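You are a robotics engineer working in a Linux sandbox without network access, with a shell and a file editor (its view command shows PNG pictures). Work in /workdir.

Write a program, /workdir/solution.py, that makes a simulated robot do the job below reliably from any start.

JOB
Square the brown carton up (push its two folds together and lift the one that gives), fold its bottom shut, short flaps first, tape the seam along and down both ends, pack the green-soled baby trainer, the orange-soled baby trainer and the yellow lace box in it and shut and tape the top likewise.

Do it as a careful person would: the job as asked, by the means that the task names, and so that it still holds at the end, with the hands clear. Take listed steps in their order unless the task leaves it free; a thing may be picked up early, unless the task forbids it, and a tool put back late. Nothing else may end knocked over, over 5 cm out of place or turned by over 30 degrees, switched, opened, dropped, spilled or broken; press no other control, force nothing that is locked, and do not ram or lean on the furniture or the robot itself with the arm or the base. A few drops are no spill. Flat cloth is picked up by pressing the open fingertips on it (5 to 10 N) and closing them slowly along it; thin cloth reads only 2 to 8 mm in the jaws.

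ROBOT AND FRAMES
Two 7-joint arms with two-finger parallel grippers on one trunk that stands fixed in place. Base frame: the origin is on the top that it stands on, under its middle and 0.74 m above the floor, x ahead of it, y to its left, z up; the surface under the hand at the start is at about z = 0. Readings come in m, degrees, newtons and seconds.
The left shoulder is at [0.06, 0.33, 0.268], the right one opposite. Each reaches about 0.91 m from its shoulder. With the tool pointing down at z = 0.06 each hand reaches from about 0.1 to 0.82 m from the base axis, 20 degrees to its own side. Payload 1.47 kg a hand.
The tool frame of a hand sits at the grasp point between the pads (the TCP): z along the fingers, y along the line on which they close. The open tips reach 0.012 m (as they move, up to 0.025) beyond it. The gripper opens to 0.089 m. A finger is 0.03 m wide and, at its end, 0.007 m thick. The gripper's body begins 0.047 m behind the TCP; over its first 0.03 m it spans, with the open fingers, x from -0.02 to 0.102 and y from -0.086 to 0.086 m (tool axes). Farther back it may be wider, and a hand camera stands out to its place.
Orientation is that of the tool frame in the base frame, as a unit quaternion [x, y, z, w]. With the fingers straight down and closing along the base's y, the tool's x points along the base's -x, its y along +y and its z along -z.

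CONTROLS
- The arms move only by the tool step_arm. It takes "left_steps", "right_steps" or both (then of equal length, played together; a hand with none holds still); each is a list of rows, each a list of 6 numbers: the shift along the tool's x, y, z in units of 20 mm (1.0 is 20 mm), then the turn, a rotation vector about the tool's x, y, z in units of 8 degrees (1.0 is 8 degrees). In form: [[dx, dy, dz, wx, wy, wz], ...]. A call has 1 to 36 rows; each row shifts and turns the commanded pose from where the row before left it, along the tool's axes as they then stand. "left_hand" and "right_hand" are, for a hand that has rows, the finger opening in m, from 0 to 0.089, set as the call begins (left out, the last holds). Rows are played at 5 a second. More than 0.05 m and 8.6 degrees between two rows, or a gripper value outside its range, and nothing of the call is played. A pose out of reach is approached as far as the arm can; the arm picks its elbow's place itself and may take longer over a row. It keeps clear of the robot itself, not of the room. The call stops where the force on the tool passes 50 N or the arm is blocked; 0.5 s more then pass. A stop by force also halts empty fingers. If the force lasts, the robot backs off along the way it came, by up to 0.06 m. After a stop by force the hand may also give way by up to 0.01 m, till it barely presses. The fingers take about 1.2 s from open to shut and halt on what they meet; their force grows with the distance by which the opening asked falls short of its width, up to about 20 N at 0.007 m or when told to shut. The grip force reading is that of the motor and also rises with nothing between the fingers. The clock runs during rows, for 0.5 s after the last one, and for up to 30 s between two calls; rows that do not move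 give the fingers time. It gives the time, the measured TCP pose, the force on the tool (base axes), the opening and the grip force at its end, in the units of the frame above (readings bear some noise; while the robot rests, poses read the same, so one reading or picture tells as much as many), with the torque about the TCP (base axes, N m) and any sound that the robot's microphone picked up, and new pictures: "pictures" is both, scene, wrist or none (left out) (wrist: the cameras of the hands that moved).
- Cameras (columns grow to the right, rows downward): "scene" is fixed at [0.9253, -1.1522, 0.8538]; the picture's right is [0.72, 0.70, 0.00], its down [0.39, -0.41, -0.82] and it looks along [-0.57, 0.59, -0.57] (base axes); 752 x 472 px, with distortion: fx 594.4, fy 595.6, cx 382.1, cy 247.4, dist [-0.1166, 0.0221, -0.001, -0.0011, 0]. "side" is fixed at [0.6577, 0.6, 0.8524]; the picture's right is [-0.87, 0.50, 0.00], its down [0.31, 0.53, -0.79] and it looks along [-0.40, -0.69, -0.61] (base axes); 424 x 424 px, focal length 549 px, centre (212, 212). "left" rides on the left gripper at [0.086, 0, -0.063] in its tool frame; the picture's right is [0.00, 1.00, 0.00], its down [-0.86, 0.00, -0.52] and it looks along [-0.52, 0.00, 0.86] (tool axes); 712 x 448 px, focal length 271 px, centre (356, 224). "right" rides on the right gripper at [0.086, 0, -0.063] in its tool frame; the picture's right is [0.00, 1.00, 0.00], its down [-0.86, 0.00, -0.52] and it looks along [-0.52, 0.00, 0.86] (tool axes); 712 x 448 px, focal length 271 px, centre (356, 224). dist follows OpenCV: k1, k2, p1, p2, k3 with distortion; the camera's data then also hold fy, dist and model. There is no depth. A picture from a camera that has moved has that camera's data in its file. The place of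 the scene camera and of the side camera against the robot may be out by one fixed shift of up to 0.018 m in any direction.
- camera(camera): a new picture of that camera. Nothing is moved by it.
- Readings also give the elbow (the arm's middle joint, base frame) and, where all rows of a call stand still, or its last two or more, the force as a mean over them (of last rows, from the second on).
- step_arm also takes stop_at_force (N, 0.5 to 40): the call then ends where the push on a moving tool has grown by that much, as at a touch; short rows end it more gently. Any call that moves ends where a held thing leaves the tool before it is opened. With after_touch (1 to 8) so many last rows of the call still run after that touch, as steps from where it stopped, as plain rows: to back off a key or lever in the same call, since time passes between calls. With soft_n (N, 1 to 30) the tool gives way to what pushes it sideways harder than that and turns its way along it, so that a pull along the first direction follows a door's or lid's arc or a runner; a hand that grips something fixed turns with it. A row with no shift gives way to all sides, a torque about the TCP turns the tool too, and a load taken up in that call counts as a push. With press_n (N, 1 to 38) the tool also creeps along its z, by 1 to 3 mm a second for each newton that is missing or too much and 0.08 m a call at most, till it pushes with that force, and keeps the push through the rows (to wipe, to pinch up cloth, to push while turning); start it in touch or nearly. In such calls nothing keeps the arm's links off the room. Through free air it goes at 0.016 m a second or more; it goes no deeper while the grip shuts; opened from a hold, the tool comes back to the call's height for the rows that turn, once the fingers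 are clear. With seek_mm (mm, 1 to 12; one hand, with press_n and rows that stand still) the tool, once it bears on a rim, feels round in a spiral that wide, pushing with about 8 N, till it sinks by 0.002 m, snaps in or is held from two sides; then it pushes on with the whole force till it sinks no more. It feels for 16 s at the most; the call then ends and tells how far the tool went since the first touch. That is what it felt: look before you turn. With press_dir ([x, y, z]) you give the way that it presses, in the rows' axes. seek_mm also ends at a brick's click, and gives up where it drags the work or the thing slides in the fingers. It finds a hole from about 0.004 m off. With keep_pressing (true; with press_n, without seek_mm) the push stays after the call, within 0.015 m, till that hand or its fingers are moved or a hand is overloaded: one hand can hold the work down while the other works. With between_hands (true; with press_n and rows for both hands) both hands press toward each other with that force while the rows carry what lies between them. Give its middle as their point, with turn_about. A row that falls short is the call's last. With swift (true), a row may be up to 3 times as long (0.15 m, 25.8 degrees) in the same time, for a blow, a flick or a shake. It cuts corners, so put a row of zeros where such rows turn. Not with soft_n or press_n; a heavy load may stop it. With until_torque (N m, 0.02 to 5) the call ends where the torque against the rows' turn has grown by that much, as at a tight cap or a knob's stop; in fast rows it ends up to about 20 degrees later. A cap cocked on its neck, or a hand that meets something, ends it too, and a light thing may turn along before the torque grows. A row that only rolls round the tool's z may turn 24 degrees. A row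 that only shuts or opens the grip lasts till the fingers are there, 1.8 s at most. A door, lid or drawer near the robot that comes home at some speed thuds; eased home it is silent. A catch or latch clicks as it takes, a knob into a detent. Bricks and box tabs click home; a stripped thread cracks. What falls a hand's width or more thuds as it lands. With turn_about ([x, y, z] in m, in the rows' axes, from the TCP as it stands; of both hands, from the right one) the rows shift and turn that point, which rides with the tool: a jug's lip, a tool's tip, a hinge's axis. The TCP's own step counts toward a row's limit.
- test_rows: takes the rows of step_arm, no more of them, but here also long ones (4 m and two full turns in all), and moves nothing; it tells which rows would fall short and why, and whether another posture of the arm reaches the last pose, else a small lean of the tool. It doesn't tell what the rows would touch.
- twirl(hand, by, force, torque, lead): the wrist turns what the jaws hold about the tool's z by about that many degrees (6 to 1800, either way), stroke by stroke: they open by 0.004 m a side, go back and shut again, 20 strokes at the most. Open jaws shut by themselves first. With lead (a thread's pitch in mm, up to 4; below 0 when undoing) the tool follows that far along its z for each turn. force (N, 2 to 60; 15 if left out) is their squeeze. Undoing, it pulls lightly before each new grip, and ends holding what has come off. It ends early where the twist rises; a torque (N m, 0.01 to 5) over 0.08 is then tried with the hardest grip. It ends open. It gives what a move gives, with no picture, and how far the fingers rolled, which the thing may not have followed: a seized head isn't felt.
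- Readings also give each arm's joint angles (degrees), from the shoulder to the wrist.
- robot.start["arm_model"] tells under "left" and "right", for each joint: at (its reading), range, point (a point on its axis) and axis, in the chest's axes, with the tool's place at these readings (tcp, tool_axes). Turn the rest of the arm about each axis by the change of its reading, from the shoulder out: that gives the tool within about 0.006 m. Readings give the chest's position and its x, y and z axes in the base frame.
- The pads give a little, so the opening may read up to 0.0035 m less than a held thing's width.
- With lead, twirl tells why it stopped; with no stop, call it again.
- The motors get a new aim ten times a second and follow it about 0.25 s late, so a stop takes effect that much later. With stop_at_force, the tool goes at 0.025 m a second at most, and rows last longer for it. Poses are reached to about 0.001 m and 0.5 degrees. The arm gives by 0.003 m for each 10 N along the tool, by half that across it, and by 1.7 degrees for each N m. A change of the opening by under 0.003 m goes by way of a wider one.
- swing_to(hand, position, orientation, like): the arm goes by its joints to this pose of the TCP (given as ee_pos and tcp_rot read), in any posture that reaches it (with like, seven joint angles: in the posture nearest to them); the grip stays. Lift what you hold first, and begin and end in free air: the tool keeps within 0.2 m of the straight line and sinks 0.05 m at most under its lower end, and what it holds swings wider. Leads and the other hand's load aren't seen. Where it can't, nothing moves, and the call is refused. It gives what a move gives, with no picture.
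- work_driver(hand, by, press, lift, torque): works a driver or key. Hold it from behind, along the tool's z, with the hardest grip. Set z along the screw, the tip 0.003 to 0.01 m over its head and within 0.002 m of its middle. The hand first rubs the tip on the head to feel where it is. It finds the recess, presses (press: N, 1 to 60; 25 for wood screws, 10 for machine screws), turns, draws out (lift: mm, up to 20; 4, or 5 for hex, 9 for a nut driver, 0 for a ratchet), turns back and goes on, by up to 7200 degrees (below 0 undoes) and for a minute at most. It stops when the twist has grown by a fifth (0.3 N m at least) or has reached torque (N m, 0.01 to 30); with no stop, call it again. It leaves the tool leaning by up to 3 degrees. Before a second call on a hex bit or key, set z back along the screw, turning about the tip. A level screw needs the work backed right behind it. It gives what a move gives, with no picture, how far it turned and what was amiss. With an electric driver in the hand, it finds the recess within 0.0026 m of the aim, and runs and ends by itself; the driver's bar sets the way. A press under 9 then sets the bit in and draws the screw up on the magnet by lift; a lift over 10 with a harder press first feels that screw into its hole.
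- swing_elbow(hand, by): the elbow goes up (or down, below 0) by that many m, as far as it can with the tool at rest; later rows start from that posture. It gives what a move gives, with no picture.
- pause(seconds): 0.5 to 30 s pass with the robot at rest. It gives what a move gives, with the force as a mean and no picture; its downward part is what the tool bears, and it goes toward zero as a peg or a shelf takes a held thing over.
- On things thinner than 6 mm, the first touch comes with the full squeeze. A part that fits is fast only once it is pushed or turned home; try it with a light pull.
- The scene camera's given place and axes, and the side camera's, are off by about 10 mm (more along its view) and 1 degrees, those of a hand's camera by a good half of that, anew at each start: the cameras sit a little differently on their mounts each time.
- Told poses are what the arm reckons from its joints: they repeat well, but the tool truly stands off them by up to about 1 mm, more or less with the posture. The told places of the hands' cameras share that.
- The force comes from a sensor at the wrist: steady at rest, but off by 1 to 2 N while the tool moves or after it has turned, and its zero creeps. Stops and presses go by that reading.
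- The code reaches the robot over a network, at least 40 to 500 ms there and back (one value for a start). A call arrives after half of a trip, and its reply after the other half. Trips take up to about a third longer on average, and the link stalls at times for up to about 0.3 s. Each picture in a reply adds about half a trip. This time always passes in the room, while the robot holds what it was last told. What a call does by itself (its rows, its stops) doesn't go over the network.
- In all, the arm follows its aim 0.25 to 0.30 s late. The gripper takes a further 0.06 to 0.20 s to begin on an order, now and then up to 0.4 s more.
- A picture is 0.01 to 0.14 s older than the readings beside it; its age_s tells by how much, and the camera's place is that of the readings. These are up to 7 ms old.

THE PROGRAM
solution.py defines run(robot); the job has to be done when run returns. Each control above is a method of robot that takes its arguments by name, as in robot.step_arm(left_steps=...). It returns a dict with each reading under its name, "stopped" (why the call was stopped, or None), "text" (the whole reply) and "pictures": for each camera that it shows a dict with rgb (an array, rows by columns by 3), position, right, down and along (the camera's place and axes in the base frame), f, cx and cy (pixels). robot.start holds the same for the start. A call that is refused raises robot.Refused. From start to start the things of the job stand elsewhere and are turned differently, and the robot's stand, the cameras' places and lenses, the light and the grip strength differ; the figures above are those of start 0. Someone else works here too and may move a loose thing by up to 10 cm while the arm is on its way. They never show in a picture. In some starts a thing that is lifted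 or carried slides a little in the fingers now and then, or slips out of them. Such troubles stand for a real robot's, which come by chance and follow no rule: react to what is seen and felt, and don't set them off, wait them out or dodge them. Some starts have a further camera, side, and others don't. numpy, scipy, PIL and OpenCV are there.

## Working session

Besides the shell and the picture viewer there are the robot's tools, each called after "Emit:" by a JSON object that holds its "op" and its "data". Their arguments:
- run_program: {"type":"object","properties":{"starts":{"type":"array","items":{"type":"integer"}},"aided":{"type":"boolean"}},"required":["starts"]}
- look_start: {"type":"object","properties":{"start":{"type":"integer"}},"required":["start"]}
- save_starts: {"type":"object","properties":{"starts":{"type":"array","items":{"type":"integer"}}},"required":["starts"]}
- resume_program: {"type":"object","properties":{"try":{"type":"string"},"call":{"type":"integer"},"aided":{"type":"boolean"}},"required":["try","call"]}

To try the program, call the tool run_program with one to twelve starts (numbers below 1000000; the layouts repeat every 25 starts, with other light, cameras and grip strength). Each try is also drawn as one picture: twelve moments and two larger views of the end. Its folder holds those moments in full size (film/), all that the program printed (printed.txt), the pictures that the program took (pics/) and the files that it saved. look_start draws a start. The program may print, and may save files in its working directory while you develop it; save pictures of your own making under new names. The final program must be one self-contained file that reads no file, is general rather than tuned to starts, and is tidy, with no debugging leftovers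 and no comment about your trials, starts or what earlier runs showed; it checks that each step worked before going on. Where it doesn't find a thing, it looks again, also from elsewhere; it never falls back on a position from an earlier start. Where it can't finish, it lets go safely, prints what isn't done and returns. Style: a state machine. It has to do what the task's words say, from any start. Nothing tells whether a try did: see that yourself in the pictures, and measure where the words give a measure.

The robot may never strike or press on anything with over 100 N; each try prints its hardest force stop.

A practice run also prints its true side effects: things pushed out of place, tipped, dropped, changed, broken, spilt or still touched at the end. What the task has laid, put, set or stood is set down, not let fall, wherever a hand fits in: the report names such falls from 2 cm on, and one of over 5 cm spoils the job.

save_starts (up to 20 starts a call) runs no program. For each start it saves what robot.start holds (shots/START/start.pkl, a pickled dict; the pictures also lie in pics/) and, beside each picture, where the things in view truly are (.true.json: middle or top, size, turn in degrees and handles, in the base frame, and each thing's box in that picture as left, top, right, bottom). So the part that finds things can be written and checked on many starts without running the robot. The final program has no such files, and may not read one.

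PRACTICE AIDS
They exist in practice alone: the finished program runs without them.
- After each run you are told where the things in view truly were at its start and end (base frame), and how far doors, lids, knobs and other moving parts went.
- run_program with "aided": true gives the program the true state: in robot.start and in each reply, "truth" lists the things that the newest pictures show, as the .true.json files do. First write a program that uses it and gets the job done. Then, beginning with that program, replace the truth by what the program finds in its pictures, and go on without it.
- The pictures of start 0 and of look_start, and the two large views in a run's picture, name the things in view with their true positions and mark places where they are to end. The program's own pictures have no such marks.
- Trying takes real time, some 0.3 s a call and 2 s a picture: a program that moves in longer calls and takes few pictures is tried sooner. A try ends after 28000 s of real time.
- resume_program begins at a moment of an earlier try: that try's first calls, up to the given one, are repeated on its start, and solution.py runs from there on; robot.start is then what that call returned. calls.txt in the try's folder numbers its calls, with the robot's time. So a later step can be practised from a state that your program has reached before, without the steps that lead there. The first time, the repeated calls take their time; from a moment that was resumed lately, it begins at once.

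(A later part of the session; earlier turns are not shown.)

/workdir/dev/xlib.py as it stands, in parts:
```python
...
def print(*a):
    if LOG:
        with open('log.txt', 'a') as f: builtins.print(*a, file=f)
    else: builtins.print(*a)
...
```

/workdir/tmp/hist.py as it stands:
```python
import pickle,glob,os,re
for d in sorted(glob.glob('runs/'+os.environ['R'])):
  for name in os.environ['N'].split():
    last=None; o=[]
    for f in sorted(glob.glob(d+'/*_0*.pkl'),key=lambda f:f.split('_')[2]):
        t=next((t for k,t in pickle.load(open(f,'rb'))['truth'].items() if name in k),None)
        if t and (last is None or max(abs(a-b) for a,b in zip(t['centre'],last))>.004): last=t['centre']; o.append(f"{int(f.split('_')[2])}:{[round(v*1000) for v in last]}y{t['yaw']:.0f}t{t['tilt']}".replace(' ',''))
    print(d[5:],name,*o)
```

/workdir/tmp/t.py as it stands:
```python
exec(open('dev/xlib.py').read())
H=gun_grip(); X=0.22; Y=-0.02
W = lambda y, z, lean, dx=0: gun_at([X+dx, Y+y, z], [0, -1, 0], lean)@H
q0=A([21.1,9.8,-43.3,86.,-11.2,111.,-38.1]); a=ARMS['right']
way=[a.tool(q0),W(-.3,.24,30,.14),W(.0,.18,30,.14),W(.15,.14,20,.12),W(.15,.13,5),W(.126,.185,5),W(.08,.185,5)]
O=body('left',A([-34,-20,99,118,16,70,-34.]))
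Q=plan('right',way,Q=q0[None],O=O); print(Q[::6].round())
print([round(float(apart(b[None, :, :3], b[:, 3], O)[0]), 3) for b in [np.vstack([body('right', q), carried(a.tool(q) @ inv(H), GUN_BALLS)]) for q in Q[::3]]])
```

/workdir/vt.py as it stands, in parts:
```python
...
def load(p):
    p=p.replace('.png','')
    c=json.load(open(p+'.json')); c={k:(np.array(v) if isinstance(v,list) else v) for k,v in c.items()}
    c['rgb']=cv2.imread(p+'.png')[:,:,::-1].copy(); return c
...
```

```bash
cd /workdir && sed -n 700,720p src/e_job.py; cat dev/hook.py dev/judge.py dev/t.py; cat mk res lg snd cp par
```

```text
        rig.follow({hand: way[-1:]})
        self.eyes.spot(GUN, hand)

    def put_gun_back(self):
        if self.held:
            self.lay_gun_down()
        return 'check_seam'

    def check_seam(self):
        self.eyes.carton()
        self.taped.append(self.eyes.stance)
        return 'lay_on_side' if self.eyes.stance == INVERTED else 'done'


def run(robot):
    Job(robot).run()


# ======== dev only
import builtins, pickle, base64, time, traceback, json
np.set_printoptions(precision=3, suppress=True, linewidth=220)
def log(*a):
    with open('log.txt', 'a') as f: builtins.print(*a, file=f)
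def fmt(v, k=1, n=0): return ','.join(f'{x * k:.{n}f}' for x in v)
class Spy:
    def __init__(s, robot):
        s.r = robot; s.start = robot.start; s.Refused = robot.Refused; s.truth = {}; s.fresh = {}; s.t = robot.start['time']; s.n = 0; s.note(robot.start)
        global SPY; SPY = s
    def note(s, rep):
        s.t = rep.get('time', s.t)
        if rep.get('truth'):
            s.fresh = {t['name']: t for t in rep['truth']}; s.truth.update(s.fresh)
    def brief(s):
        o = [f"{''.join(w[0] for w in n.split()[2:])}={t['now']:.0f}" for n, t in s.fresh.items() if 'now' in t and abs(t['now']) > 2.5 and n not in ('brown carton right wall', 'brown carton back wall')]
        c = s.fresh.get('brown carton')
        return ' '.join(sorted(o)) + (f" C {fmt(c['centre'], 1000)} y{c['yaw']:.0f} t{c['tilt']}" if c else '')
    def __getattr__(s, name):
        def call(**a):
            try: rep = getattr(s.r, name)(**a)
            except s.Refused as e:
                log(f'  {s.t:.0f} REFUSED {name} {e}')
                if name == 'swing_to':
                    h = a['hand']; Q = np.linspace(JOB.rig.joints(h), a['like'], 5); c = (*JOB.rig.clearance(h, Q), JOB.rig.spacing(h, Q))
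                    log('     ', h, fmt(Q[0]), '->', fmt(Q[-1]), 'own', fmt(c[0], 1000), 'room', fmt(c[1], 1000), 'mut', fmt(c[2], 1000), 'z', fmt(JOB.rig.arms[h].frames(Q)[1][:, 7, 2], 1000))
                raise
            s.note(rep); s.n += 1
            if name == 'test_rows' and 'short' in rep['text']: log(f'  {s.n} TEST', rep['text'][:300])
            if name in ('step_arm', 'swing_to'):
                hs = [a['hand']] if name == 'swing_to' else [h for h in HANDS if h + '_steps' in a]
                odd = [l[:260] for l in rep['text'].split('\n') if 'heard' in l or 'reach' in l] + (['touch' if 'as was asked' in rep['stopped'] else rep['stopped'][:130]] if rep['stopped'] else [])
                if name == 'swing_to':
                    off = np.abs(np.array(rep[hs[0] + '_joint angles']) - a['like']).max()
                    if off > 12: odd.append(f'off {fmt(a["like"])} got {fmt(rep[hs[0] + "_joint angles"])} from {fmt(JOB.rig.joints(hs[0]))}')
                if odd or (VERBOSE and name == 'step_arm'):
                    log(f'  {s.n}', name[:2], *[f"{h[0]} {fmt(rep[h + '_ee_pos'], 1000)} F {fmt(rep[h + '_ft_force'])} w{rep[h + '_width'] * 1000:.0f} |" for h in hs], s.brief() if VERBOSE > 1 else '', *odd)
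            return rep
        return call
_plan = Rig.plan
def tell(rig, ways, touching, c, tr, tag=''):
    log(f'    plan {tag} {c:.1f}', *([] if tr is None else [f"mut {ball_gap(*rig.balls(LEFT, tr[LEFT]), *rig.balls(RIGHT, tr[RIGHT])).min() * 1000:.0f}"] + [f"| {h[0]} {fmt(tr[h][0])} o/r {fmt([d.min() for d in rig.clearance(h, tr[h], touching)], 1000)} lim {rig.arms[h].spare_travel(tr[h]).min():.0f}" for h in ways]))
def plan(self, ways, touching=(), *a, **k):
    c, tr = _plan(self, ways, touching, *a, **k); st = traceback.extract_stack()
    if c > PLAN_LIMIT * len(ways) and st[-2].name == 'ready': tell(self, ways, touching, c, tr, st[-3 - (st[-3].name == 'ready_alone')].name)
    return c, tr
Rig.plan = plan; PLAN_LIMIT = 3
VERBOSE = 1
MEMORY = None; STOP_AT = None; MAX_STEPS = 60
_step = Job.step
def step(self):
    global MAX_STEPS
    MAX_STEPS -= 1
    mem = dict(job={k: v for k, v in vars(self).items() if k not in ('rig', 'eyes')}, eyes={k: v for k, v in vars(self.eyes).items() if k not in ('rig', 'views')},
               rig={k: getattr(self.rig, k) for k in ('aim', 'load')}, obstacles={n: [(b.frame, b.half) for b in g] for n, g in self.rig.obstacles.items() if n not in ('mast', 'fence')}, truth=SPY.truth, n=SPY.n, reply={k: v for k, v in self.rig.reply.items() if k != 'pictures'})
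    pickle.dump(mem, open(f'mem_{SPY.n:04d}_{self.state}.pkl', 'wb'))
    log(f'== {self.state} t={SPY.t:.0f} call {SPY.n}')
    if self.state == STOP_AT or MAX_STEPS < 0: return 'done'
    try: return _step(self)
    except Trouble as e: log('EXC', [f.name for f in traceback.extract_tb(e.__traceback__)[2:]], e); raise
Job.step = step
def run(robot):
    global JOB
    JOB = job = Job(Spy(robot))
    if MEMORY:
        import zlib
        m = pickle.loads(zlib.decompress(base64.b64decode(MEMORY))); vars(job).update(m['job']); vars(job.eyes).update(m['eyes']); vars(job.rig).update(m['rig']); SPY.truth = {**m['truth'], **SPY.truth}; SPY.n = m.get('n', 0)
        job.rig.obstacles.update({n: [Block(f, *np.c_[-h, h]) for f, h in g] for n, g in m['obstacles'].items()})
    try: main(job)
    except Exception as e: log('EXC', repr(e), [(f.name, f.line[:60]) for f in traceback.extract_tb(e.__traceback__)[5:]])
def main(job):
    job.state = START_AT or job.state; job.run()
START_AT = None
TRUE_NAME = {GREEN: 'green-soled baby trainer', ORANGE: 'orange-soled baby trainer', LACES: 'yellow lace box', GUN: 'red tape gun', CARTON: 'brown carton', LEAFLET: 'leaflet'}
def true_place(name, shape='flat'):
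    t = SPY.truth[TRUE_NAME[name]]; T = on_table(*t['centre'][:2], t['yaw'])
    if name == CARTON and shape not in (FLAT, LYING):
        a = np.array(t['centre']); b = np.array(SPY.truth['brown carton back wall']['centre']); c = (a + b) / 2
        d = np.array(SPY.truth['brown carton left wall']['centre']) - SPY.truth['brown carton right wall']['centre']
        return on_table(c[0], c[1], np.degrees(np.arctan2(d[1], d[0])) - 90) @ shift(-0.0355 * (shape == ON_SIDE), 0, 0)
    if name in (GREEN, ORANGE, CARTON): return T @ turn(Z, 90)
    if name == LEAFLET: return T @ turn(Z, 90) @ shift(-0.0965, 0, 0)
    return T
def verr(name, T, stance=FLAT):
    try: E = inv(true_place(name, stance)) @ T
    except KeyError: return 0, 0, 0
    return E[0, 3] * 1000, E[1, 3] * 1000, wrap(yaw_of(E), 180 if name == LACES else 360)
_search, _locate, _find, _survey, _inc = search, locate, Eyes.find, Eyes.survey, Eyes.in_carton
def search(*a):
    global LAST_SEARCH; LAST_SEARCH = _search(*a); return LAST_SEARCH
def locate(*a):
    global LAST_FIT; LAST_FIT = _locate(*a); return LAST_FIT
def keep(tag, views, **more):
    import zlib
    pickle.dump(dict(views=[dict(hand=v.hand, n=v.n, clear=np.packbits(v.clear)) for v in views], mounts=JOB.eyes.mounts, greys=JOB.eyes.greys, truth=SPY.truth, stance=JOB.eyes.stance, flaps=JOB.eyes.flaps, places=dict(JOB.eyes.places), state=JOB.state, **more), open(f'see_{SPY.n:04d}_{tag[:5].strip()}.pkl', 'wb'))
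_view = Eyes.view; PICS = 0
def view(self, hand):
    global PICS, LAST_VIEW; LAST_VIEW = v = _view(self, hand); PICS += 1; v.n = PICS; return v
def find(self, name, views, area, yaws):
    keep(name, views, name=name, area=area, yaws=yaws)
    ok = _find(self, name, views, area, yaws); e = verr(name, self.places[name], self.stance) if ok else (0, 0, 0)
    odd = not ok or LAST_FIT[0] < .6 or norm(np.subtract(e[:2], (2, -5) if name == GUN else 0)) > 4.5 and SPY.truth or abs(e[2]) > 3
    log('    SEE' if odd else '    see', name[:6], self.stance if name == CARTON else '', *([fmt(self.places[name][:2, 3], 1000), f'{yaw_of(self.places[name]):.0f}'] if ok else ['NO']), f's{LAST_SEARCH[1]:.2f} q{LAST_FIT[0]:.2f} e', fmt(e), fmt(LAST_FIT[2] * ([57] + [1] * 4)[:len(LAST_FIT[2])]) if ok else '', SPY.brief() if name == CARTON and VERBOSE > 1 else '')
    return ok
def survey(self, names):
    try: return _survey(self, names)
    finally: log('    see leaflet', fmt(verr(LEAFLET, self.places[LEAFLET])) if LEAFLET in self.places else None)
def in_carton(self, name, hand):
    ok = _inc(self, name, hand); keep('i' + name, [LAST_VIEW], name=name); t = SPY.truth.get(TRUE_NAME[name], {})
    log('    see' if ok else '    SEE', 'inside', name[:6], ok, f's{LAST_SEARCH[1]:.2f}', fmt(apply(inv(self.places[CARTON]), t.get('centre', (0, 0, 0))), 1000), t.get('tilt')); return ok or LENIENT
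LENIENT = False
Eyes.view, Eyes.find, Eyes.survey, Eyes.in_carton = view, find, survey, in_carton

def in_hand_log(job, tag):
    if not job.held or not SPY.truth or 'NoView' in globals(): return
    name, hand, hold = job.held; v = job.eyes.view(hand); T = job.rig.pose(hand) @ inv(hold); t = SPY.fresh.get(TRUE_NAME[name])
    keep('h' + name, [v], name=name, T=T, hold=hold)
    e = apply(inv(T), t['centre']) - (0, 0, EXTENT[name][2][1] / 2) - (np.array([-.002, .005, 0]) if name == GUN else 0) if t else np.ones(3)
    log('    HELD' if norm(e) > .008 else '    held', name[:5], tag, fmt(e, 1000), f'w{job.rig.width(hand) * 1000:.1f}')
_check = Job.check_hold
def check_hold(self):
    tag = traceback.extract_stack()[-2].name
    if tag != 'take_hold' or self.held[0] == GUN: in_hand_log(self, tag)
    _check(self)
Job.check_hold = check_hold
_roll = Job.roll_on
def roll_on(self, *a): _roll(self, *a); in_hand_log(self, 'rolled')
Job.roll_on = roll_on
MAX_STEPS=60; VERBOSE=1; LENIENT=True
#!/bin/bash
# ./mk            final program;  ./mk a b ..  program + dev/hook.py + dev/a.py + dev/b.py
cd /workdir; cat src/*.py $( [ $# -gt 0 ] && echo dev/hook.py; for a in "$@"; do echo dev/$a.py; done) > solution.py; python3 -m py_compile solution.py
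#!/usr/bin/env python3
# ./res RUN STATE [k] -> writes dev/mem.py, prints the call number
import sys, glob, base64, zlib
d = glob.glob(f'/workdir/runs/{sys.argv[1]}*')[0]; fs = sorted(glob.glob(f'{d}/mem_*_{sys.argv[2]}.pkl')); f = fs[int(sys.argv[3]) if len(sys.argv) > 3 else 0]
print(d.split('/')[-1], 'call', int(f.split('mem_')[1][:4]))
open('/workdir/dev/mem.py', 'w').write(f'MEMORY = {base64.b64encode(zlib.compress(open(f, "rb").read()))!r}\n')
#!/bin/bash
# logs: [R=run] [S="2 8"] [N=] [W=] ./lg [regex]   (default regex: oddities)
cd /workdir; n=${R:-$(ls runs | tail -1 | cut -c1-3)}
if [ -n "$S" ]; then ds=$(for s in $S; do ls -d runs/${n}_start$s; done); else ds=$(ls -d runs/${n}*); fi
for d in $ds; do echo "# $d"; grep -E "${1:-EXC|SEE|HELD|TEST|off |REF|reach|force|block|thud|left the}" $d/log.txt | cut -c1-${W:-190} | ${H:-tail} -${N:-30}; done
#!/usr/bin/env python3
# sounds per taping state
import sys,glob,re,os
n=os.environ.get('R') or sorted(os.listdir('/workdir/runs'))[-1][:3]
for d in sorted(glob.glob(f'/workdir/runs/{n}*')):
    o='';st=''
    for l in open(d+'/log.txt'):
        if l.startswith('=='):
            st=l.split()[1]
            if st.startswith('tape_'): o+=(' || ' if 'first' in st else ' | ')
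        m=re.search(r'heard: ([a-z, ]*)',l)
        if m: o+=''.join(dict(rip='.',snap='S',thud='T').get(w.strip().split(' ')[0],'?') for w in m[1].split(','))
    print(d.split('_')[-1],o)
#!/bin/bash
cd /workdir; n=${R:-$(ls runs | tail -1 | cut -c1-3)}; for d in runs/${n}*; do echo -n "${d#*start}: "; awk '/^==/{s=substr($2,1,6)} /(see|SEE) carton [liou]/{sub("on its side","side"); printf "%s %s,%s | ", s,$4,$5}' $d/log.txt; echo; done
#!/bin/bash
cd /workdir; export OMP_NUM_THREADS=1 OPENBLAS_NUM_THREADS=1; for p in 0 1; do cat "$@" | P=$p timeout ${T:-550} python3 -u - > tmp/o$p 2>&1 & done; wait; cat tmp/o0 tmp/o1
```

```bash
cd /workdir && cat fake.py ed.py; cat tmp/ih.py | head -80; cat tmp/all.py
```

```text
# offline kinematic run: from fake import *; job = recall('041','tape') or fresh(start)
import glob, json, pickle, sys, time, os
for f in sorted(glob.glob('/workdir/src/*.py')) + ['/workdir/dev/hook.py', '/workdir/dev/judge.py']: exec(compile(open(f).read(), f, 'exec'))
print = builtins.print
def log(*a):
    if LOUD or str(a[0]).startswith(('    plan', 'EXC')): print(*a)
SEEN = set()
def once(k, t):
    if k not in SEEN: SEEN.add(k); print(t)
USUAL = dict(square_up=13, fold_long_flaps=13, hold_flaps=10, pin_short_flaps=9.5, fold_last_flap=10, tip_over=7.5)
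_tell = tell
def tell(rig, ways, touching, c, tr, tag=''):
    if c > USUAL.get(tag, 4 if tag else 0): _tell(rig, ways, touching, c, tr, tag)
LOUD = False; VERBOSE = 0; Job.step = _step
def truths(s):
    o = {}
    for f in glob.glob(f'/workdir/shots/{s}/pics/*.true.json'):
        for t in json.load(open(f))['things']: o[t['name']] = t
    return o
class Fake:
    class Refused(Exception): pass
    def __init__(s, reply):
        s.start = dict(reply); s.rep = dict(reply); s.arms = {h: Arm(SIDE[h]) for h in HANDS}; s.cmd = {h: s.arms[h].tool(reply[h + '_joint angles']) for h in HANDS}; s.rep.pop('truth', None); s.swings = 0
    def set(s, h, q):
        T = s.arms[h].tool(q); s.rep.update({h + '_joint angles': q, h + '_ee_pos': T[:3, 3], h + '_tcp_rot': Rotation.from_matrix(T[:3, :3]).as_quat(), 'stopped': None, 'text': ''})
    def test_rows(s, **a): return dict(text='')
    def camera(s, **a): return dict(s.rep)
    def swing_to(s, hand, like, **a): s.set(hand, np.array(like)); s.cmd[hand] = s.arms[hand].tool(like); s.swings += 1; return dict(s.rep)
    def step_arm(s, **a):
        Qs = {}
        for h in HANDS:
            if h + '_steps' not in a: continue
            path = []
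            for r in a[h + '_steps']: s.cmd[h] = s.cmd[h] @ shift(np.array(r[:3]) * .02) @ turn(r[3:], 8); path.append(s.cmd[h])
            Q, miss = s.arms[h].follow(np.array(s.rep[h + '_joint angles'], float), path); Qs[h] = Q[0]; s.set(h, Q[0, -1])
            if h + '_hand' in a:
                names = [f.name for f in traceback.extract_stack()]
                s.rep[h + '_width'] = a[h + '_hand'] or (0.022 if 'take_gun' in names else 0.042 if 'pick' in names else 0)
        for h, Q in Qs.items():
            o, r = (d.min() for d in JOB.rig.clearance(h, Q, [CARTON, GUN, *GOODS] + [LEAFLET] * ('leaflet' in JOB.state))); m = ball_gap(*JOB.rig.balls(h, Q), *JOB.rig.balls(OTHER[h], Qs.get(OTHER[h], np.array(s.rep[OTHER[h] + '_joint angles'])))).min(); lim = s.arms[h].spare_travel(Q).min()
            if o < .042 or r < .006 or m < .018 or lim < 7:
                f = [f for f in traceback.extract_stack() if 'e_job' in f.filename or 'eyes' in f.filename][-1]; once((f.name, h), f'   !! {f.name}:{f.lineno} {h[0]} own {o*1e3:.0f} room {r*1e3:.0f} mut {m*1e3:.0f} lim {lim:.0f} q {fmt(Q[-1])}')
        if 'touch' in [f.name for f in traceback.extract_stack()]: s.rep['stopped'] = 'as was asked'
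        return dict(s.rep)
def force(self, hand):
    f = traceback.extract_stack()[-2]
    return np.zeros(3) if f.line.startswith(('slack =', 'unloaded')) else np.array([0, (35 if f.name == 'square_up' else 9) * SIDE[hand], 30])
Rig.force = force
def roll_on(self, hand, way, normal, *a): self.rig.follow({hand: [shift(normal * .012) @ way[0], *way, shift(normal * .012) @ way[-1]]})
Job.roll_on = roll_on
def recall(run, state, k=0):
    global JOB
    m = pickle.load(open(sorted(glob.glob(f'/workdir/runs/{run}*/mem_*_{state}.pkl'))[k], 'rb')); fake = Fake(m['reply'])
    JOB = job = Job(Spy(fake)); vars(job).update(m['job']); vars(job.eyes).update(m['eyes']); vars(job.rig).update(m['rig']); SPY.truth = m['truth']; fake.cmd = dict(job.rig.aim)
    job.rig.obstacles.update({n: [Block(f, *np.c_[-h, h]) for f, h in g] for n, g in m['obstacles'].items()})
    return job
def fresh(start):
    global JOB
    r = pickle.load(open(f'/workdir/shots/{start}/start.pkl', 'rb')); r.pop('pictures'); JOB = job = Job(Spy(Fake(r))); SPY.truth = ALL[start % 25]; return job
ALL = pickle.load(open('/workdir/tmp/all_truth.pkl', 'rb')) if os.path.exists('/workdir/tmp/all_truth.pkl') else None
class NoView:
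    def __init__(s, hand): s.hand = hand
    def adjust(s, *a): pass
Eyes.view = lambda s, hand: NoView(hand); Eyes.survey = _survey; Eyes.in_carton = lambda *a: True
def find(s, name, *a): s.note(name, s.places[name] if name in s.places else true_place(name)); return True
Eyes.find = find
match_features = table_grey = lambda *a: None; calibrate = lambda *a: dict.fromkeys(HANDS, BASE)
def find_leaflet(*a): T = JOB.eyes.places.get(LEAFLET, true_place(LEAFLET)); return T if T[0, 3] > .2 else None
def share_of(views, colour, P):
    t = SPY.truth['notebook']; N = on_table(*t['centre'][:2], t['yaw']); B = t['centre'][0] < 0; W = apply(inv(on_table(*t['centre'][:2], 180 * B)), P)
    return 1. * ((Block(N, (-.078, .078), (-.105, .105), (-1, 1)).distance(P) > 0.005) & ((W[..., 1] < 0.125) | (P[..., 1] < .38) & (not B)) & (W[..., 0] > -.58) & (norm(W[..., :2] - (0, -.93), axis=-1) > .05))
def go(job, until='done'):
    while job.state not in (until, 'done'):
        t = time.time(); n = SPY.r.swings; st = job.state
        try: job.state = job.step()
        except Trouble as e: print('EXC', st, e, [(f.name, f.lineno) for f in traceback.extract_tb(e.__traceback__)[2:]]); return False
        if LOUD or time.time() - t > 40: print('==', st, f'{time.time() - t:.1f}s', SPY.r.swings - n, 'swings')
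    return True
def show(rig, ways, touching=(CARTON,), tag=''):
    c, tr = _plan(rig, ways, touching); tell(rig, ways, touching, c, tr, tag); return tr

_route = Rig.route
def route(s, h, g, a=0):
    t = time.time(); r = _route(s, h, g, a); e = np.array([s.joints(h), g]); t = time.time() - t
    if r is None and t > .5 or t > 5: once((id(s), JOB.state), ' '.join(map(str, ('    route', h[0], 'none' if r is None else len(r), f'{t:.0f}s', fmt(e[0]), '>', fmt(e[1]), fmt(np.array([*s.clearance(h, e), s.spacing(h, e)]).ravel(), 1000), len(s.load[h])))))
    return r
Rig.route = route

def plot(job):
    e = job.eyes; im = cv2.resize(np.uint8(e.bare_map[::-1, ::-1] * 100 + 155), None, fx=5, fy=5, interpolation=0)[..., None].repeat(3, 2)
    for n, g in [*job.rig.obstacles.items(), ('bench', BENCH)]:
        for b in g * (n != 'fence'):
            P = apply(b.frame, corners(np.c_[-b.half, b.half])); u = np.int32(np.c_[.45 - P[:, 1], .55 - P[:, 0]] * 500)
            cv2.polylines(im, [cv2.convexHull(u)], True, dict(g=(0, 160, 0), o=(0, 120, 255), b=(255, 150, 150), t=(0, 0, 255)).get(n[0], (0, 0, 0)))
    for y in (.33, -.33): cv2.circle(im, (int((.45 - y) * 500), 245), 32, (0, 0, 0))
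    return im
def sub(path, old, new, count=1):
    s = open('/workdir/' + path).read()
    assert s.count(old) >= 1, ('missing', path, old[:70])
    assert count != 1 or s.count(old) == 1, ('ambiguous', path, old[:70])
    open('/workdir/' + path, 'w').write(s.replace(old, new))
def method(path, text, after=None):
    """replace (or insert after a named def) the defs in text, by name and indentation"""
    import re
    s = open('/workdir/' + path).read(); text = text.strip('\n'); ind = len(text) - len(text.lstrip(' '))
    def span(name):
        m = list(re.finditer(r'^%sdef %s\(' % (' ' * ind, name), s, re.M))
        if not m: return None
        assert len(m) == 1, name
        e = re.search(r'\n+(?= {0,%d}\S)|\n*\Z' % ind, s[m[0].end():]); return m[0].start(), m[0].end() + e.start()
    for part in re.split(r'\n+(?=%sdef )' % (' ' * ind), text):
        name = re.match(r' *def (\w+)', part)[1]; sp = span(name)
        if sp: s = s[:sp[0]] + part + s[sp[1]:]
        else: e = span(after)[1]; s = s[:e] + ('\n\n' if ind else '\n\n\n') + part + s[e:]
        after = name
    open('/workdir/' + path, 'w').write(s)
def drop(path, name, ind=4):
    import re
    s = open('/workdir/' + path).read(); m = re.search(r'^%sdef %s\(' % (' ' * ind, name), s, re.M)
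    e = re.search(r'\n+(?= {0,%d}\S)|\n*\Z' % ind, s[m.end():]); open('/workdir/' + path, 'w').write(s[:m.start()].rstrip('\n') + s[m.end() + e.start():])
ARM, THINGS, EYES, JOB = 'src/b_arm.py', 'src/c_things.py', 'src/d_eyes.py', 'src/e_job.py'
SIGHT='src/d1_sight.py'; EYES='src/d2_eyes.py'
from vis import *
P=int(os.environ['P'])
def bare(v,m,w):
    T=m['T']@m['hold']; fb=finger_balls(w); hid=np.zeros(v.clear.shape,np.uint8)
    for pts in apply(T,fb[:,:3])[:,None]+(fb[:,3,None,None]+.006)*SPHERE:
        if apply(v.back,pts)[:,2].min()>.01: cv2.fillConvexPoly(hid,cv2.convexHull(v.pixels(pts).astype(np.int32)),1)
    v.clear=hid==0
def inhand(v,name,tool,hold):
    pads=turn(X,90); parts={c:[apply(inv(hold@pads),p) for p in g] for c,g in LOOKS[name].parts().items()}
    fit,place,_=fit_outline([v],Looks([],lambda:parts),tool@pads); return fit,hold@pads@inv(place)@tool
if __name__=='__main__':
  for d in sorted(glob.glob('runs/059*'))[P::2]:
    o=[]
    for f in sorted(glob.glob(d+'/see_*_h%s*.pkl'%os.environ['N']))[:int(os.environ.get('K',99))]:
        vs,m=seen(f); v=vs[0]; name=m['name']; bare(v,m,GRASP_WIDTH[name]); tool=m['T']@m['hold']
        fit,h=inhand(v,name,tool,m['hold']); c=np.array((-.002,.005,.029) if name==GUN else (0,0,EXTENT[name][2][1]/2)); D=m['hold']@inv(h)
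        e=apply(inv(m['T']),m['truth'][TRUE_NAME[name]]['centre'])-c; g=apply(D,c)-c
        o.append(f"q{fit*10:.0f} {fmt(e[::2],1e3)}/{fmt(g[::2],1e3)}/{rotation_vector(D)[1]:.0f}"+(f" r{(apply(D,GUN_ROLLER)-GUN_ROLLER)[2]*1e3:.0f}" if name==GUN else ''))
    if o: print(d[-7:],*o,sep=' | ')
exec(open('fake.py').read())
P=int(os.environ['P']); UNTIL=os.environ.get('UNTIL','square_up'); S=eval(os.environ.get('S','[s for s in range(25) if s not in (0,17)]'))
for s in S[P::2]:
    t=time.time(); job=fresh(s); print('#',s,end=' ',flush=True); ok=go(job,UNTIL)
    if ok and UNTIL=='square_up':
        job.eyes.expect(UPRIGHT,(0,0),STANDING_SPOT); job.state='pack'; ok=go(job,'fold_short_flaps')
    print('ok' if ok else 'FAIL',f'{time.time()-t:.0f}s {SPY.r.swings}',flush=True,end=' ')
```

```bash
cd /workdir && cat tmp/hf.py; cat tmp/pm.py; cat tmp/fe.py
```

```text
exec(open('fake.py').read())
P=int(os.environ['P'])
job=recall('059_start8','hold_flaps',1); rig=job.rig; rig.grip({LEFT:0}); arm=rig.arms[LEFT]
cases=[(on_table(*C),HEIGHT[st]) for st in (UPRIGHT,INVERTED) for C in ((.282,-.028,3.5),(.262,-.042,-3.5))]
def r0(c):
    w=fill_in(Seam(*c).rehearsal(),.03,8)[RIGHT]; o=[]
    for st,Q in rig.tracks(RIGHT,w,False):
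        a,b=(d.min() for d in rig.clearance(RIGHT,Q,[CARTON])); o.append((st+shortfall(a,.072,.006)+shortfall(b,.025,.007),tuple(Q[0])))
    o=sorted(k for k in o if abs(k[1][0])<60); return np.array(o[0][1])
R0=[r0(c) for c in cases]
def ev(p,verbose=False):
    ax,ay,az,ah,ap,hy,hh,hp,sp,cy,sy,cl=p; tot=[]
    for (C,top),r0 in zip(cases,R0):
        s=Seam(C,top); s.aside=s.holder(0,0,0,ah,ap); s.aside[:3,3]=ax,ay,az; s.crossing[1]=s.roller(cy,.085,cl)
        above,holding,off,s.steadying=s.holder(.075,hy,0,hh,hp),s.holder(0,hy,0,hh,hp),s.holder(.04,hy,0,hh,hp),s.holder(0,sy,0,hh,sp)
        stages = [(raised(s.aside, 0.09), s.crossing[:1]), (s.aside, s.crossing), (above, s.crossing[1:] + s.coming),
                  (holding, [s.coming[1],s.first_end[0],s.first_end[-1], s.first_edge, s.along[1]]), (off, s.along[1:2]),
                  (s.aside, [s.along[1], s.along[-1], s.last_edge[-1]]), (s.steadying, [s.last_edge[-1], s.last_end[-1]])]
        w=fill_in({LEFT: [left for left, rights in stages for _ in rights], RIGHT: [T for _, rights in stages for T in rights]},.04,12); QR=rig.arms[RIGHT].follow(r0,w[RIGHT])[0][0]; bR=rig.balls(RIGHT,QR)
        st=arm.postures(w[LEFT][0]); st=st[(st[:,5]>0)&(st[:,1]<0)&(np.abs(st[:,2])<100)]
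        if not len(st): return 99
        Q,miss=arm.follow(st,w[LEFT]); best=(99,)
        for q,m in zip(Q,miss):
            c=shortfall(arm.spare_travel(q).min(),22,6)+(np.abs(np.diff(q,axis=0)).max()/25)**2+1000*(m>.01)
            if c>min(best[0],10): continue
            bL=rig.balls(LEFT,q); g=ball_gap(*bL,*bR); mu=g.min(); n=len(arm.link); k=np.count_nonzero(arm.link<=5); g2=ball_gap(bL[0][:,:k],bL[1][:k],bR[0][:,:n],bR[1][:n]); m2=g2.min()
            c+=shortfall(mu,.06,.011)+shortfall(m2,.075,.011)
            if c>best[0]: continue
            cl_=rig.clearance(LEFT,q,[CARTON]); o,r=(d.min() for d in cl_); c+=shortfall(o,.072,.006)+shortfall(r,.03,.007)
            if c<best[0]: best=(c,mu*1e3,g.argmin(),m2*1e3,g2.argmin(),o*1e3,r*1e3,cl_[0].argmin(),cl_[1].argmin(),*q[0])
        tot.append(best[0])
        if verbose: print('   ',fmt(best[:9]),' ',fmt(best[9:]))
    return np.mean(tot)
p=np.array([.13,-.05,.23,-100,25,-.06,-38,30,20,.11,-.035,5]) if P==0 else np.array([.135,-.08,.22,-85,15,-.06,-40,30,25,.11,-.035,5])
lo=np.array([.11,-.15,.2,-120,-20,-.062,-60,15,0,.06,-.045,3]); hi=np.array([.165,0,.27,-20,45,-.03,-38,50,50,.156,0,15]); sg=(hi-lo)*.1; p=np.clip(p,lo,hi)
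b=ev(p,True); t=time.time(); rng=np.random.default_rng(P); n=0
while time.time()-t<400:
    q=np.clip(p+rng.normal(0,1,12)*sg*(rng.random(12)<.35),lo,hi); c=ev(q); n+=1
    if c<b: p,b=q,c
print(n,b,p); ev(p,True)
exec(open('fake.py').read())
P=int(os.environ['P'])
job=fresh(3); go(job,'clear_bench'); rig=job.rig
for n in (*GOODS,CARTON,GUN): rig.obstacles.pop(n)
rig.obstacles[LEAFLET]=blocks_of(LEAFLET,on_table(.383,-.23))
for h in HANDS: rig.rest(h)
for name in ([LACES],[ORANGE,GREEN])[P]:
  print(name)
  yaws=(0,45,90,135) if name==LACES else (-135,-90,-45,0,45,90,135,180)
  print('     ',*[f'{y:<8}' for y in yaws])
  for x in np.arange(.40,.13,-.04):
    print(f'{x:.2f} ',*[''.join(str(int(min(job.packing_cost(name,on_table(x,y,yaw)),9))) for y in np.arange(.38,.11,-.04))+' ' for yaw in yaws],flush=True)
from vis import *
import re
for d in sorted(glob.glob('runs/'+os.environ.get('R','059')+'*')):
  L=open(d+'/log.txt').read()
  for f in sorted(glob.glob(d+'/see_*htape.pkl')):
    m=pickle.load(open(f,'rb')); tr=m['truth']
    if m['state']!='hold_flaps': continue
    n=int(f.split('_')[2]); seg=L[L.index(f'== tape_first_end t=',L.index(f' {n-1} st')):]; seg=re.split('rolled|EXC',seg)[0]
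    W=max((tr['brown carton left wall'],tr['brown carton right wall']),key=lambda t:t['centre'][1]); ax=m['T'][:3,2]; a=np.subtract(tr['brown carton']['centre'],tr['brown carton back wall']['centre']); wy=wrap(np.degrees(np.arctan2(a[1],a[0])),180); gy=wrap(np.degrees(np.arctan2(ax[1],ax[0])),180)
    e=apply(inv(m['T']),tr['red tape gun']['centre'])-(-.002,.005,.029)
    pts=re.findall(r'st r (-?\d+),(-?\d+),(-?\d+) F \S+?,(-?\d+),\S+ w\d+ \| *(heard.*)?',seg)
    print(d[-7:],m['stance'][:3],f'wall {wy:.1f} gun {gy:.1f} diff {wy-gy:.1f} now',[round(t['now'],1) for k,t in tr.items() if 'wall' in k and 'now' in t],'e',fmt(e,1e3),'wx',f"{(W['centre'][0]-apply(m['T'],np.array(GUN_ROLLER)+e*(1,1,2.24))[0])*1e3:.0f}",' '.join(p[3]+'.'*p[4].count('rip')+'S'*p[4].count('snap') for p in pts))
```

```bash
cd /workdir && ls runs | tail -12; ls runs/059_start16 | grep -v -E "^(mem|see)_" ; ls runs/059_start16/film | head -20; grep -E "^==" runs/059_start16/log.txt | tr '\n' ' '; python3 - <<'EOF'
import pickle,numpy as np
A=pickle.load(open('tmp/all_truth.pkl','rb'))
for s in range(25):
    t=A[s]; f=lambda n:f"{t[n]['centre'][0]*1e3:4.0f},{t[n]['centre'][1]*1e3:4.0f},{t[n]['yaw']:4.0f}"
    print(s,'box',f('yellow lace box'),'or',f('orange-soled baby trainer'),'gr',f('green-soled baby trainer'),'C',f('brown carton'),'gun',f('red tape gun'),'nb',f('notebook'),'lf',f('leaflet'))
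EOF
```

```text
057_start7
058_start17
059_start10
059_start11
059_start12
059_start13
059_start16
059_start2
059_start22
059_start4
059_start6
059_start8
calls.txt
film
film.png
log.txt
pics
printed.txt
solution.py
00_0s.png
01_54s.png
02_100s.png
03_168s.png
04_245s.png
05_342s.png
06_423s.png
07_586s.png
08_806s.png
09_1002s.png
10_1172s.png
11_1333s.png
== survey t=0 call 0 == clear_bench t=39 call 22 == clear_bench t=92 call 42 == clear_bench t=127 call 60 == clear_bench t=201 call 83 == ease_leaflet_back t=201 call 83 == place_sheet t=201 call 83 == place_sheet t=234 call 97 == place_sheet t=263 call 110 == place_sheet t=287 call 122 == square_up t=292 call 126 == stand_up t=353 call 147 == fold_short_flaps t=399 call 166 == fold_long_flaps t=437 call 182 == take_gun t=468 call 195 == hold_flaps t=512 call 215 == tape_first_end t=561 call 235 == tape_seam t=600 call 256 == tape_last_end t=649 call 275 == put_gun_back t=684 call 292 == check_seam t=706 call 302 == lay_on_side t=720 call 309 == set_upright t=753 call 323 == pack t=783 call 336 == pack t=844 call 364 == pack t=911 call 393 == pack t=966 call 418 == fold_short_flaps t=966 call 418 == pin_short_flaps t=1005 call 433 == fold_last_flap t=1060 call 458 == take_gun t=1085 call 467 == hold_flaps t=1126 call 486 == tape_first_end t=1172 call 506 == tape_seam t=1209 call 526 == tape_last_end t=1256 call 544 == put_gun_back t=1293 call 562 == check_seam t=1317 call 573 0 box  250,-601,  -8 or  208,-503, -66 gr  -10,-635,  52 C  218,-284, 102 gun   20, 146,-179 nb -201,-695, 170 lf -185,-230,  90
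1 box  100,  83, -81 or  227, 104,  63 gr  217, 288, 122 C  126, -95, -90 gun  160,-526,  10 nb  501, 295, -10 lf  485,-170, -90
2 box   21, 210,   4 or  213,  80, -89 gr  209, 188, -75 C  188,-124,-101 gun  153,-548,   6 nb  501, 295, -10 lf  464,-180, -79
3 box   22, 170,   8 or  146,  99,-170 gr  179, 233, -94 C  126, -95, -90 gun  160,-526,  10 nb  501, 295, -10 lf  485,-170, -90
4 box   24, 221,  48 or  252,  65,  84 gr  187, 161, -84 C  154,-104, -99 gun  188,-503,  -3 nb  501, 295, -10 lf  477,-259, -85
5 box   50, 116, 153 or  245,  89, 127 gr  247, 282,  72 C  200,-123,-103 gun  200,-550,  15 nb  501, 295, -10 lf  496,-154, -97
6 box   37, 223,-134 or  182, 148,-120 gr  171, 301,   4 C  145, -77, -72 gun  229,-497,   1 nb  501, 295, -10 lf  419,-164, -81
7 box   65, 165,   0 or  248, 116, 115 gr  210, 310,-106 C  226,-113,-100 gun  164,-539,  29 nb  501, 295, -10 lf  490,-222, -91
8 box   48, 157, -70 or  141, 178,   8 gr  273, 218, 112 C  126,-145, -90 gun  160,-576,  10 nb  501, 245, -10 lf  485,-220, -90
9 box   60, 138,-124 or  247, 154,  67 gr  224, 294, -66 C  239, -58, -88 gun  241,-545,  13 nb  501, 295, -10 lf  474,-144, -93
10 box   59, 221,-113 or  234, 115,  87 gr  217, 262,  62 C  126, -95, -90 gun  160,-526,  10 nb  501, 295, -10 lf  485,-170, -90
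11 box  109, 213, -54 or  158, -27, -89 gr  220, 189, -11 C  217,-229, -87 gun  140,-569,  -1 nb  501, 195, -10 lf  440,-206, -88
12 box   22, 162,-124 or  248, 164,-164 gr  155, 219,  -4 C  167,-110, -85 gun  277,-549, -13 nb  501, 295, -10 lf  434,-106, -95
13 box  117,  47,-179 or  251, 193,  89 gr  290,  70,-172 C  181,-176, -77 gun  263,-641,   3 nb  501, 195, -10 lf  482,-192, -90
14 box   71, 173, -46 or  206, 110, -86 gr  251, 258,-171 C  126, -95, -90 gun  200,-550,  15 nb  501, 295, -10 lf  485,-170, -90
15 box   77, 146,-162 or  239,  74,  75 gr  275, 224, -73 C  155,-128,-122 gun  219,-536,  35 nb  501, 295, -10 lf  508,-220, -88
16 box   -1, 170, 175 or  206, 110, -86 gr  206, 308,   2 C  126, -95, -90 gun  160,-526,  10 nb  501, 295, -10 lf  485,-170, -90
17 box  289,-590, -23 or   56,-485,  88 gr  102,-622, 142 C  242,-302,  89 gun  200,-550,  15 nb -201,-695, 170 lf -185,-230,  90
18 box   61, 132, 169 or  150, -13, 103 gr  204, 160, -74 C  180,-201, -95 gun  135,-555,  -2 nb  501, 195, -10 lf  460,-304, -96
19 box   97, 188,   2 or  260,  75,  71 gr  237, 273, -18 C  126, -95, -90 gun  200,-550,  15 nb  501, 295, -10 lf  485,-170, -90
20 box    0, 184,-150 or  206, 110, -86 gr  183, 231, 141 C  126, -95, -90 gun  200,-550,  15 nb  501, 295, -10 lf  485,-170, -90
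21 box   63, 218, 109 or  236, 103, 112 gr  184, 246,  25 C  126, -95, -90 gun  200,-550,  15 nb  501, 295, -10 lf  485,-170, -90
22 box   -3, 214, -99 or  161, 111, -85 gr  168, 215, -85 C  150,-134, -94 gun  194,-538,  28 nb  501, 295, -10 lf  499, -90, -87
23 box    1, 141, 175 or  225,  76,  65 gr  265, 221, 146 C  126, -95, -90 gun  200,-550,  15 nb  501, 295, -10 lf  485,-170, -90
24 box   29, 116,  -2 or  206,  60, -86 gr  196, 211,-169 C  126,-145, -90 gun  200,-550,  15 nb  501, 245, -10 lf  485,-220, -90
```

View /workdir/runs/059_start16/film.png

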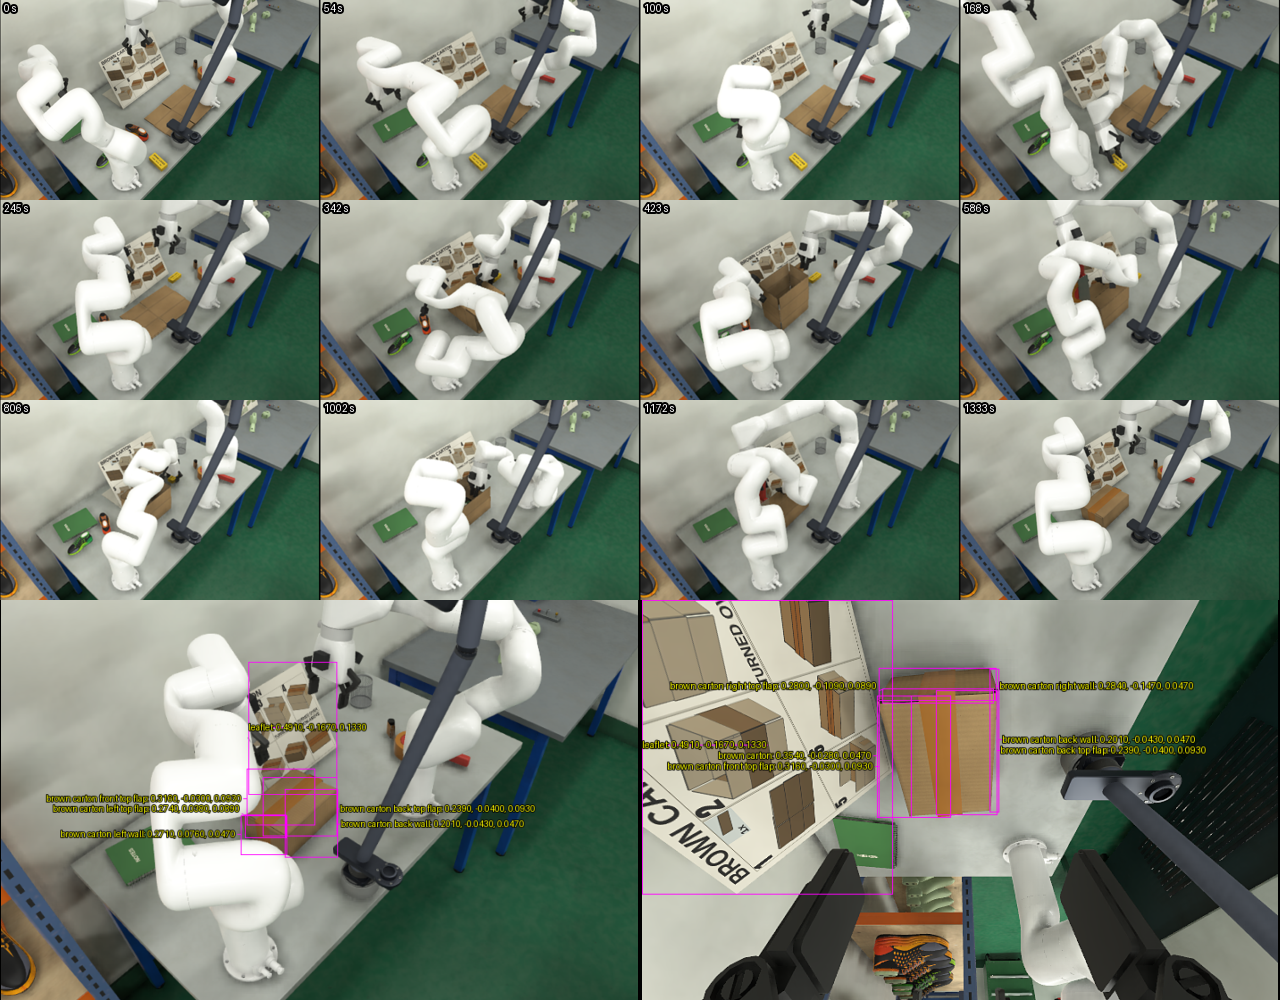

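```bash
cd /workdir && python3 - < tmp/fe.py | cut -c1-200; R=059 ./snd; R=059_start11 N="lace" python3 - < tmp/hist.py | head -12 | cut -c1-220;  R=059_start2 N="lace" python3 - < tmp/hist.py | head -8 | cut -c1-220
```

```text
start11 inv wall 0.7 gun 2.9 diff -2.2 now [91.9, 88.1, 88.1] e 3,0,-5 wx 12 0 0 2 3 3 4 4 4 4 0
start11 upr wall 4.1 gun 2.4 diff 1.7 now [92.6, 87.4, 87.4] e 3,-1,-6 wx 13 1 1 3 3 4 5 5..S 5. 4. 1
start11 upr wall 4.5 gun 3.2 diff 1.3 now [92.4, 87.6, 87.6] e 3,-1,-6 wx 16 0 0 3 3 3 4. 4..S 4. 4. 0
start13 inv wall -1.5 gun 1.0 diff -2.5 now [92.6, 87.4, 87.4] e 6,0,-5 wx 12 -0 -0 1 2 3 3 3 3. 4. -0
start13 upr wall 4.1 gun 1.5 diff 2.6 now [92.6, 87.4, 87.4] e 3,-0,-6 wx 14 0 0 2 2 3 4 4 4 4 -0
start16 inv wall -0.4 gun 2.3 diff -2.7 now [87.4, 92.6, 87.4] e 3,-1,-3 wx 7 -1 -1 1 2 2 3 3 2. 3. 3. -1
start16 upr wall 6.0 gun 3.9 diff 2.1 now [87.5, 92.5, 87.5] e 2,-1,-2 wx 9 -1 -1 1 2 2 3 3 3 3. -1
_start2 inv wall 1.1 gun 3.5 diff -2.4 now [87.4, 92.6, 87.4] e 3,-0,-3 wx 8 -2 -2 0 0 1 2 2 2. 2. -2
start22 inv wall 0.0 gun 2.4 diff -2.4 now [87.4, 92.6, 87.4] e 3,-1,-3 wx 8 0 0 2 2 4 4 4 4. 0
start22 upr wall 5.6 gun 3.6 diff 2.0 now [87.5, 92.5, 87.4] e 4,-1,-3 wx 10 0 1 2 3 4 4. 4..S 4. 5. 0
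_start8 inv wall -1.1 gun 1.7 diff -2.8 now [92.6, 87.4, 87.4] e 3,-1,-2 wx 6 0 0 2 2 3 4 4. 4. 4. -0
_start8 upr wall 6.4 gun 4.3 diff 2.1 now [92.5, 87.5, 87.4] e 2,-0,-1 wx 5 -0 0 2 2 3 4 3 4 4 0
start10 
start11  || .. | .......... | ...ST || .S...S || ..S...
start12 
start13  || .... | .......... | ...S ||  |  | T
start16  || ..... | .......... | ...S || ... | .......... | ..S..S
start2  || .... | .......... | ...S
start22  || ... | .......... | ...S || ..S..... | .......... | ..S..S
start4 
start6 
start8  || ..... | .......... | ...S || 
059_start11 lace 0:[109,213,13]y-54t0 103:[206,160,132]y-54t0 107:[200,241,113]y-90t0 112:[201,241,13]y-90t0 391:[191,243,13]y-89t0 426:[186,244,111]y-90t4 428:[246,193,13]y-84t0 464:[247,192,114]y-84t0 471:[219,-240,113
059_start2 lace 0:[21,210,13]y4t0 91:[244,146,132]y2t1 98:[345,-381,113]y-91t1 103:[345,-380,13]y-91t0 414:[291,-397,20]y-56t90
```

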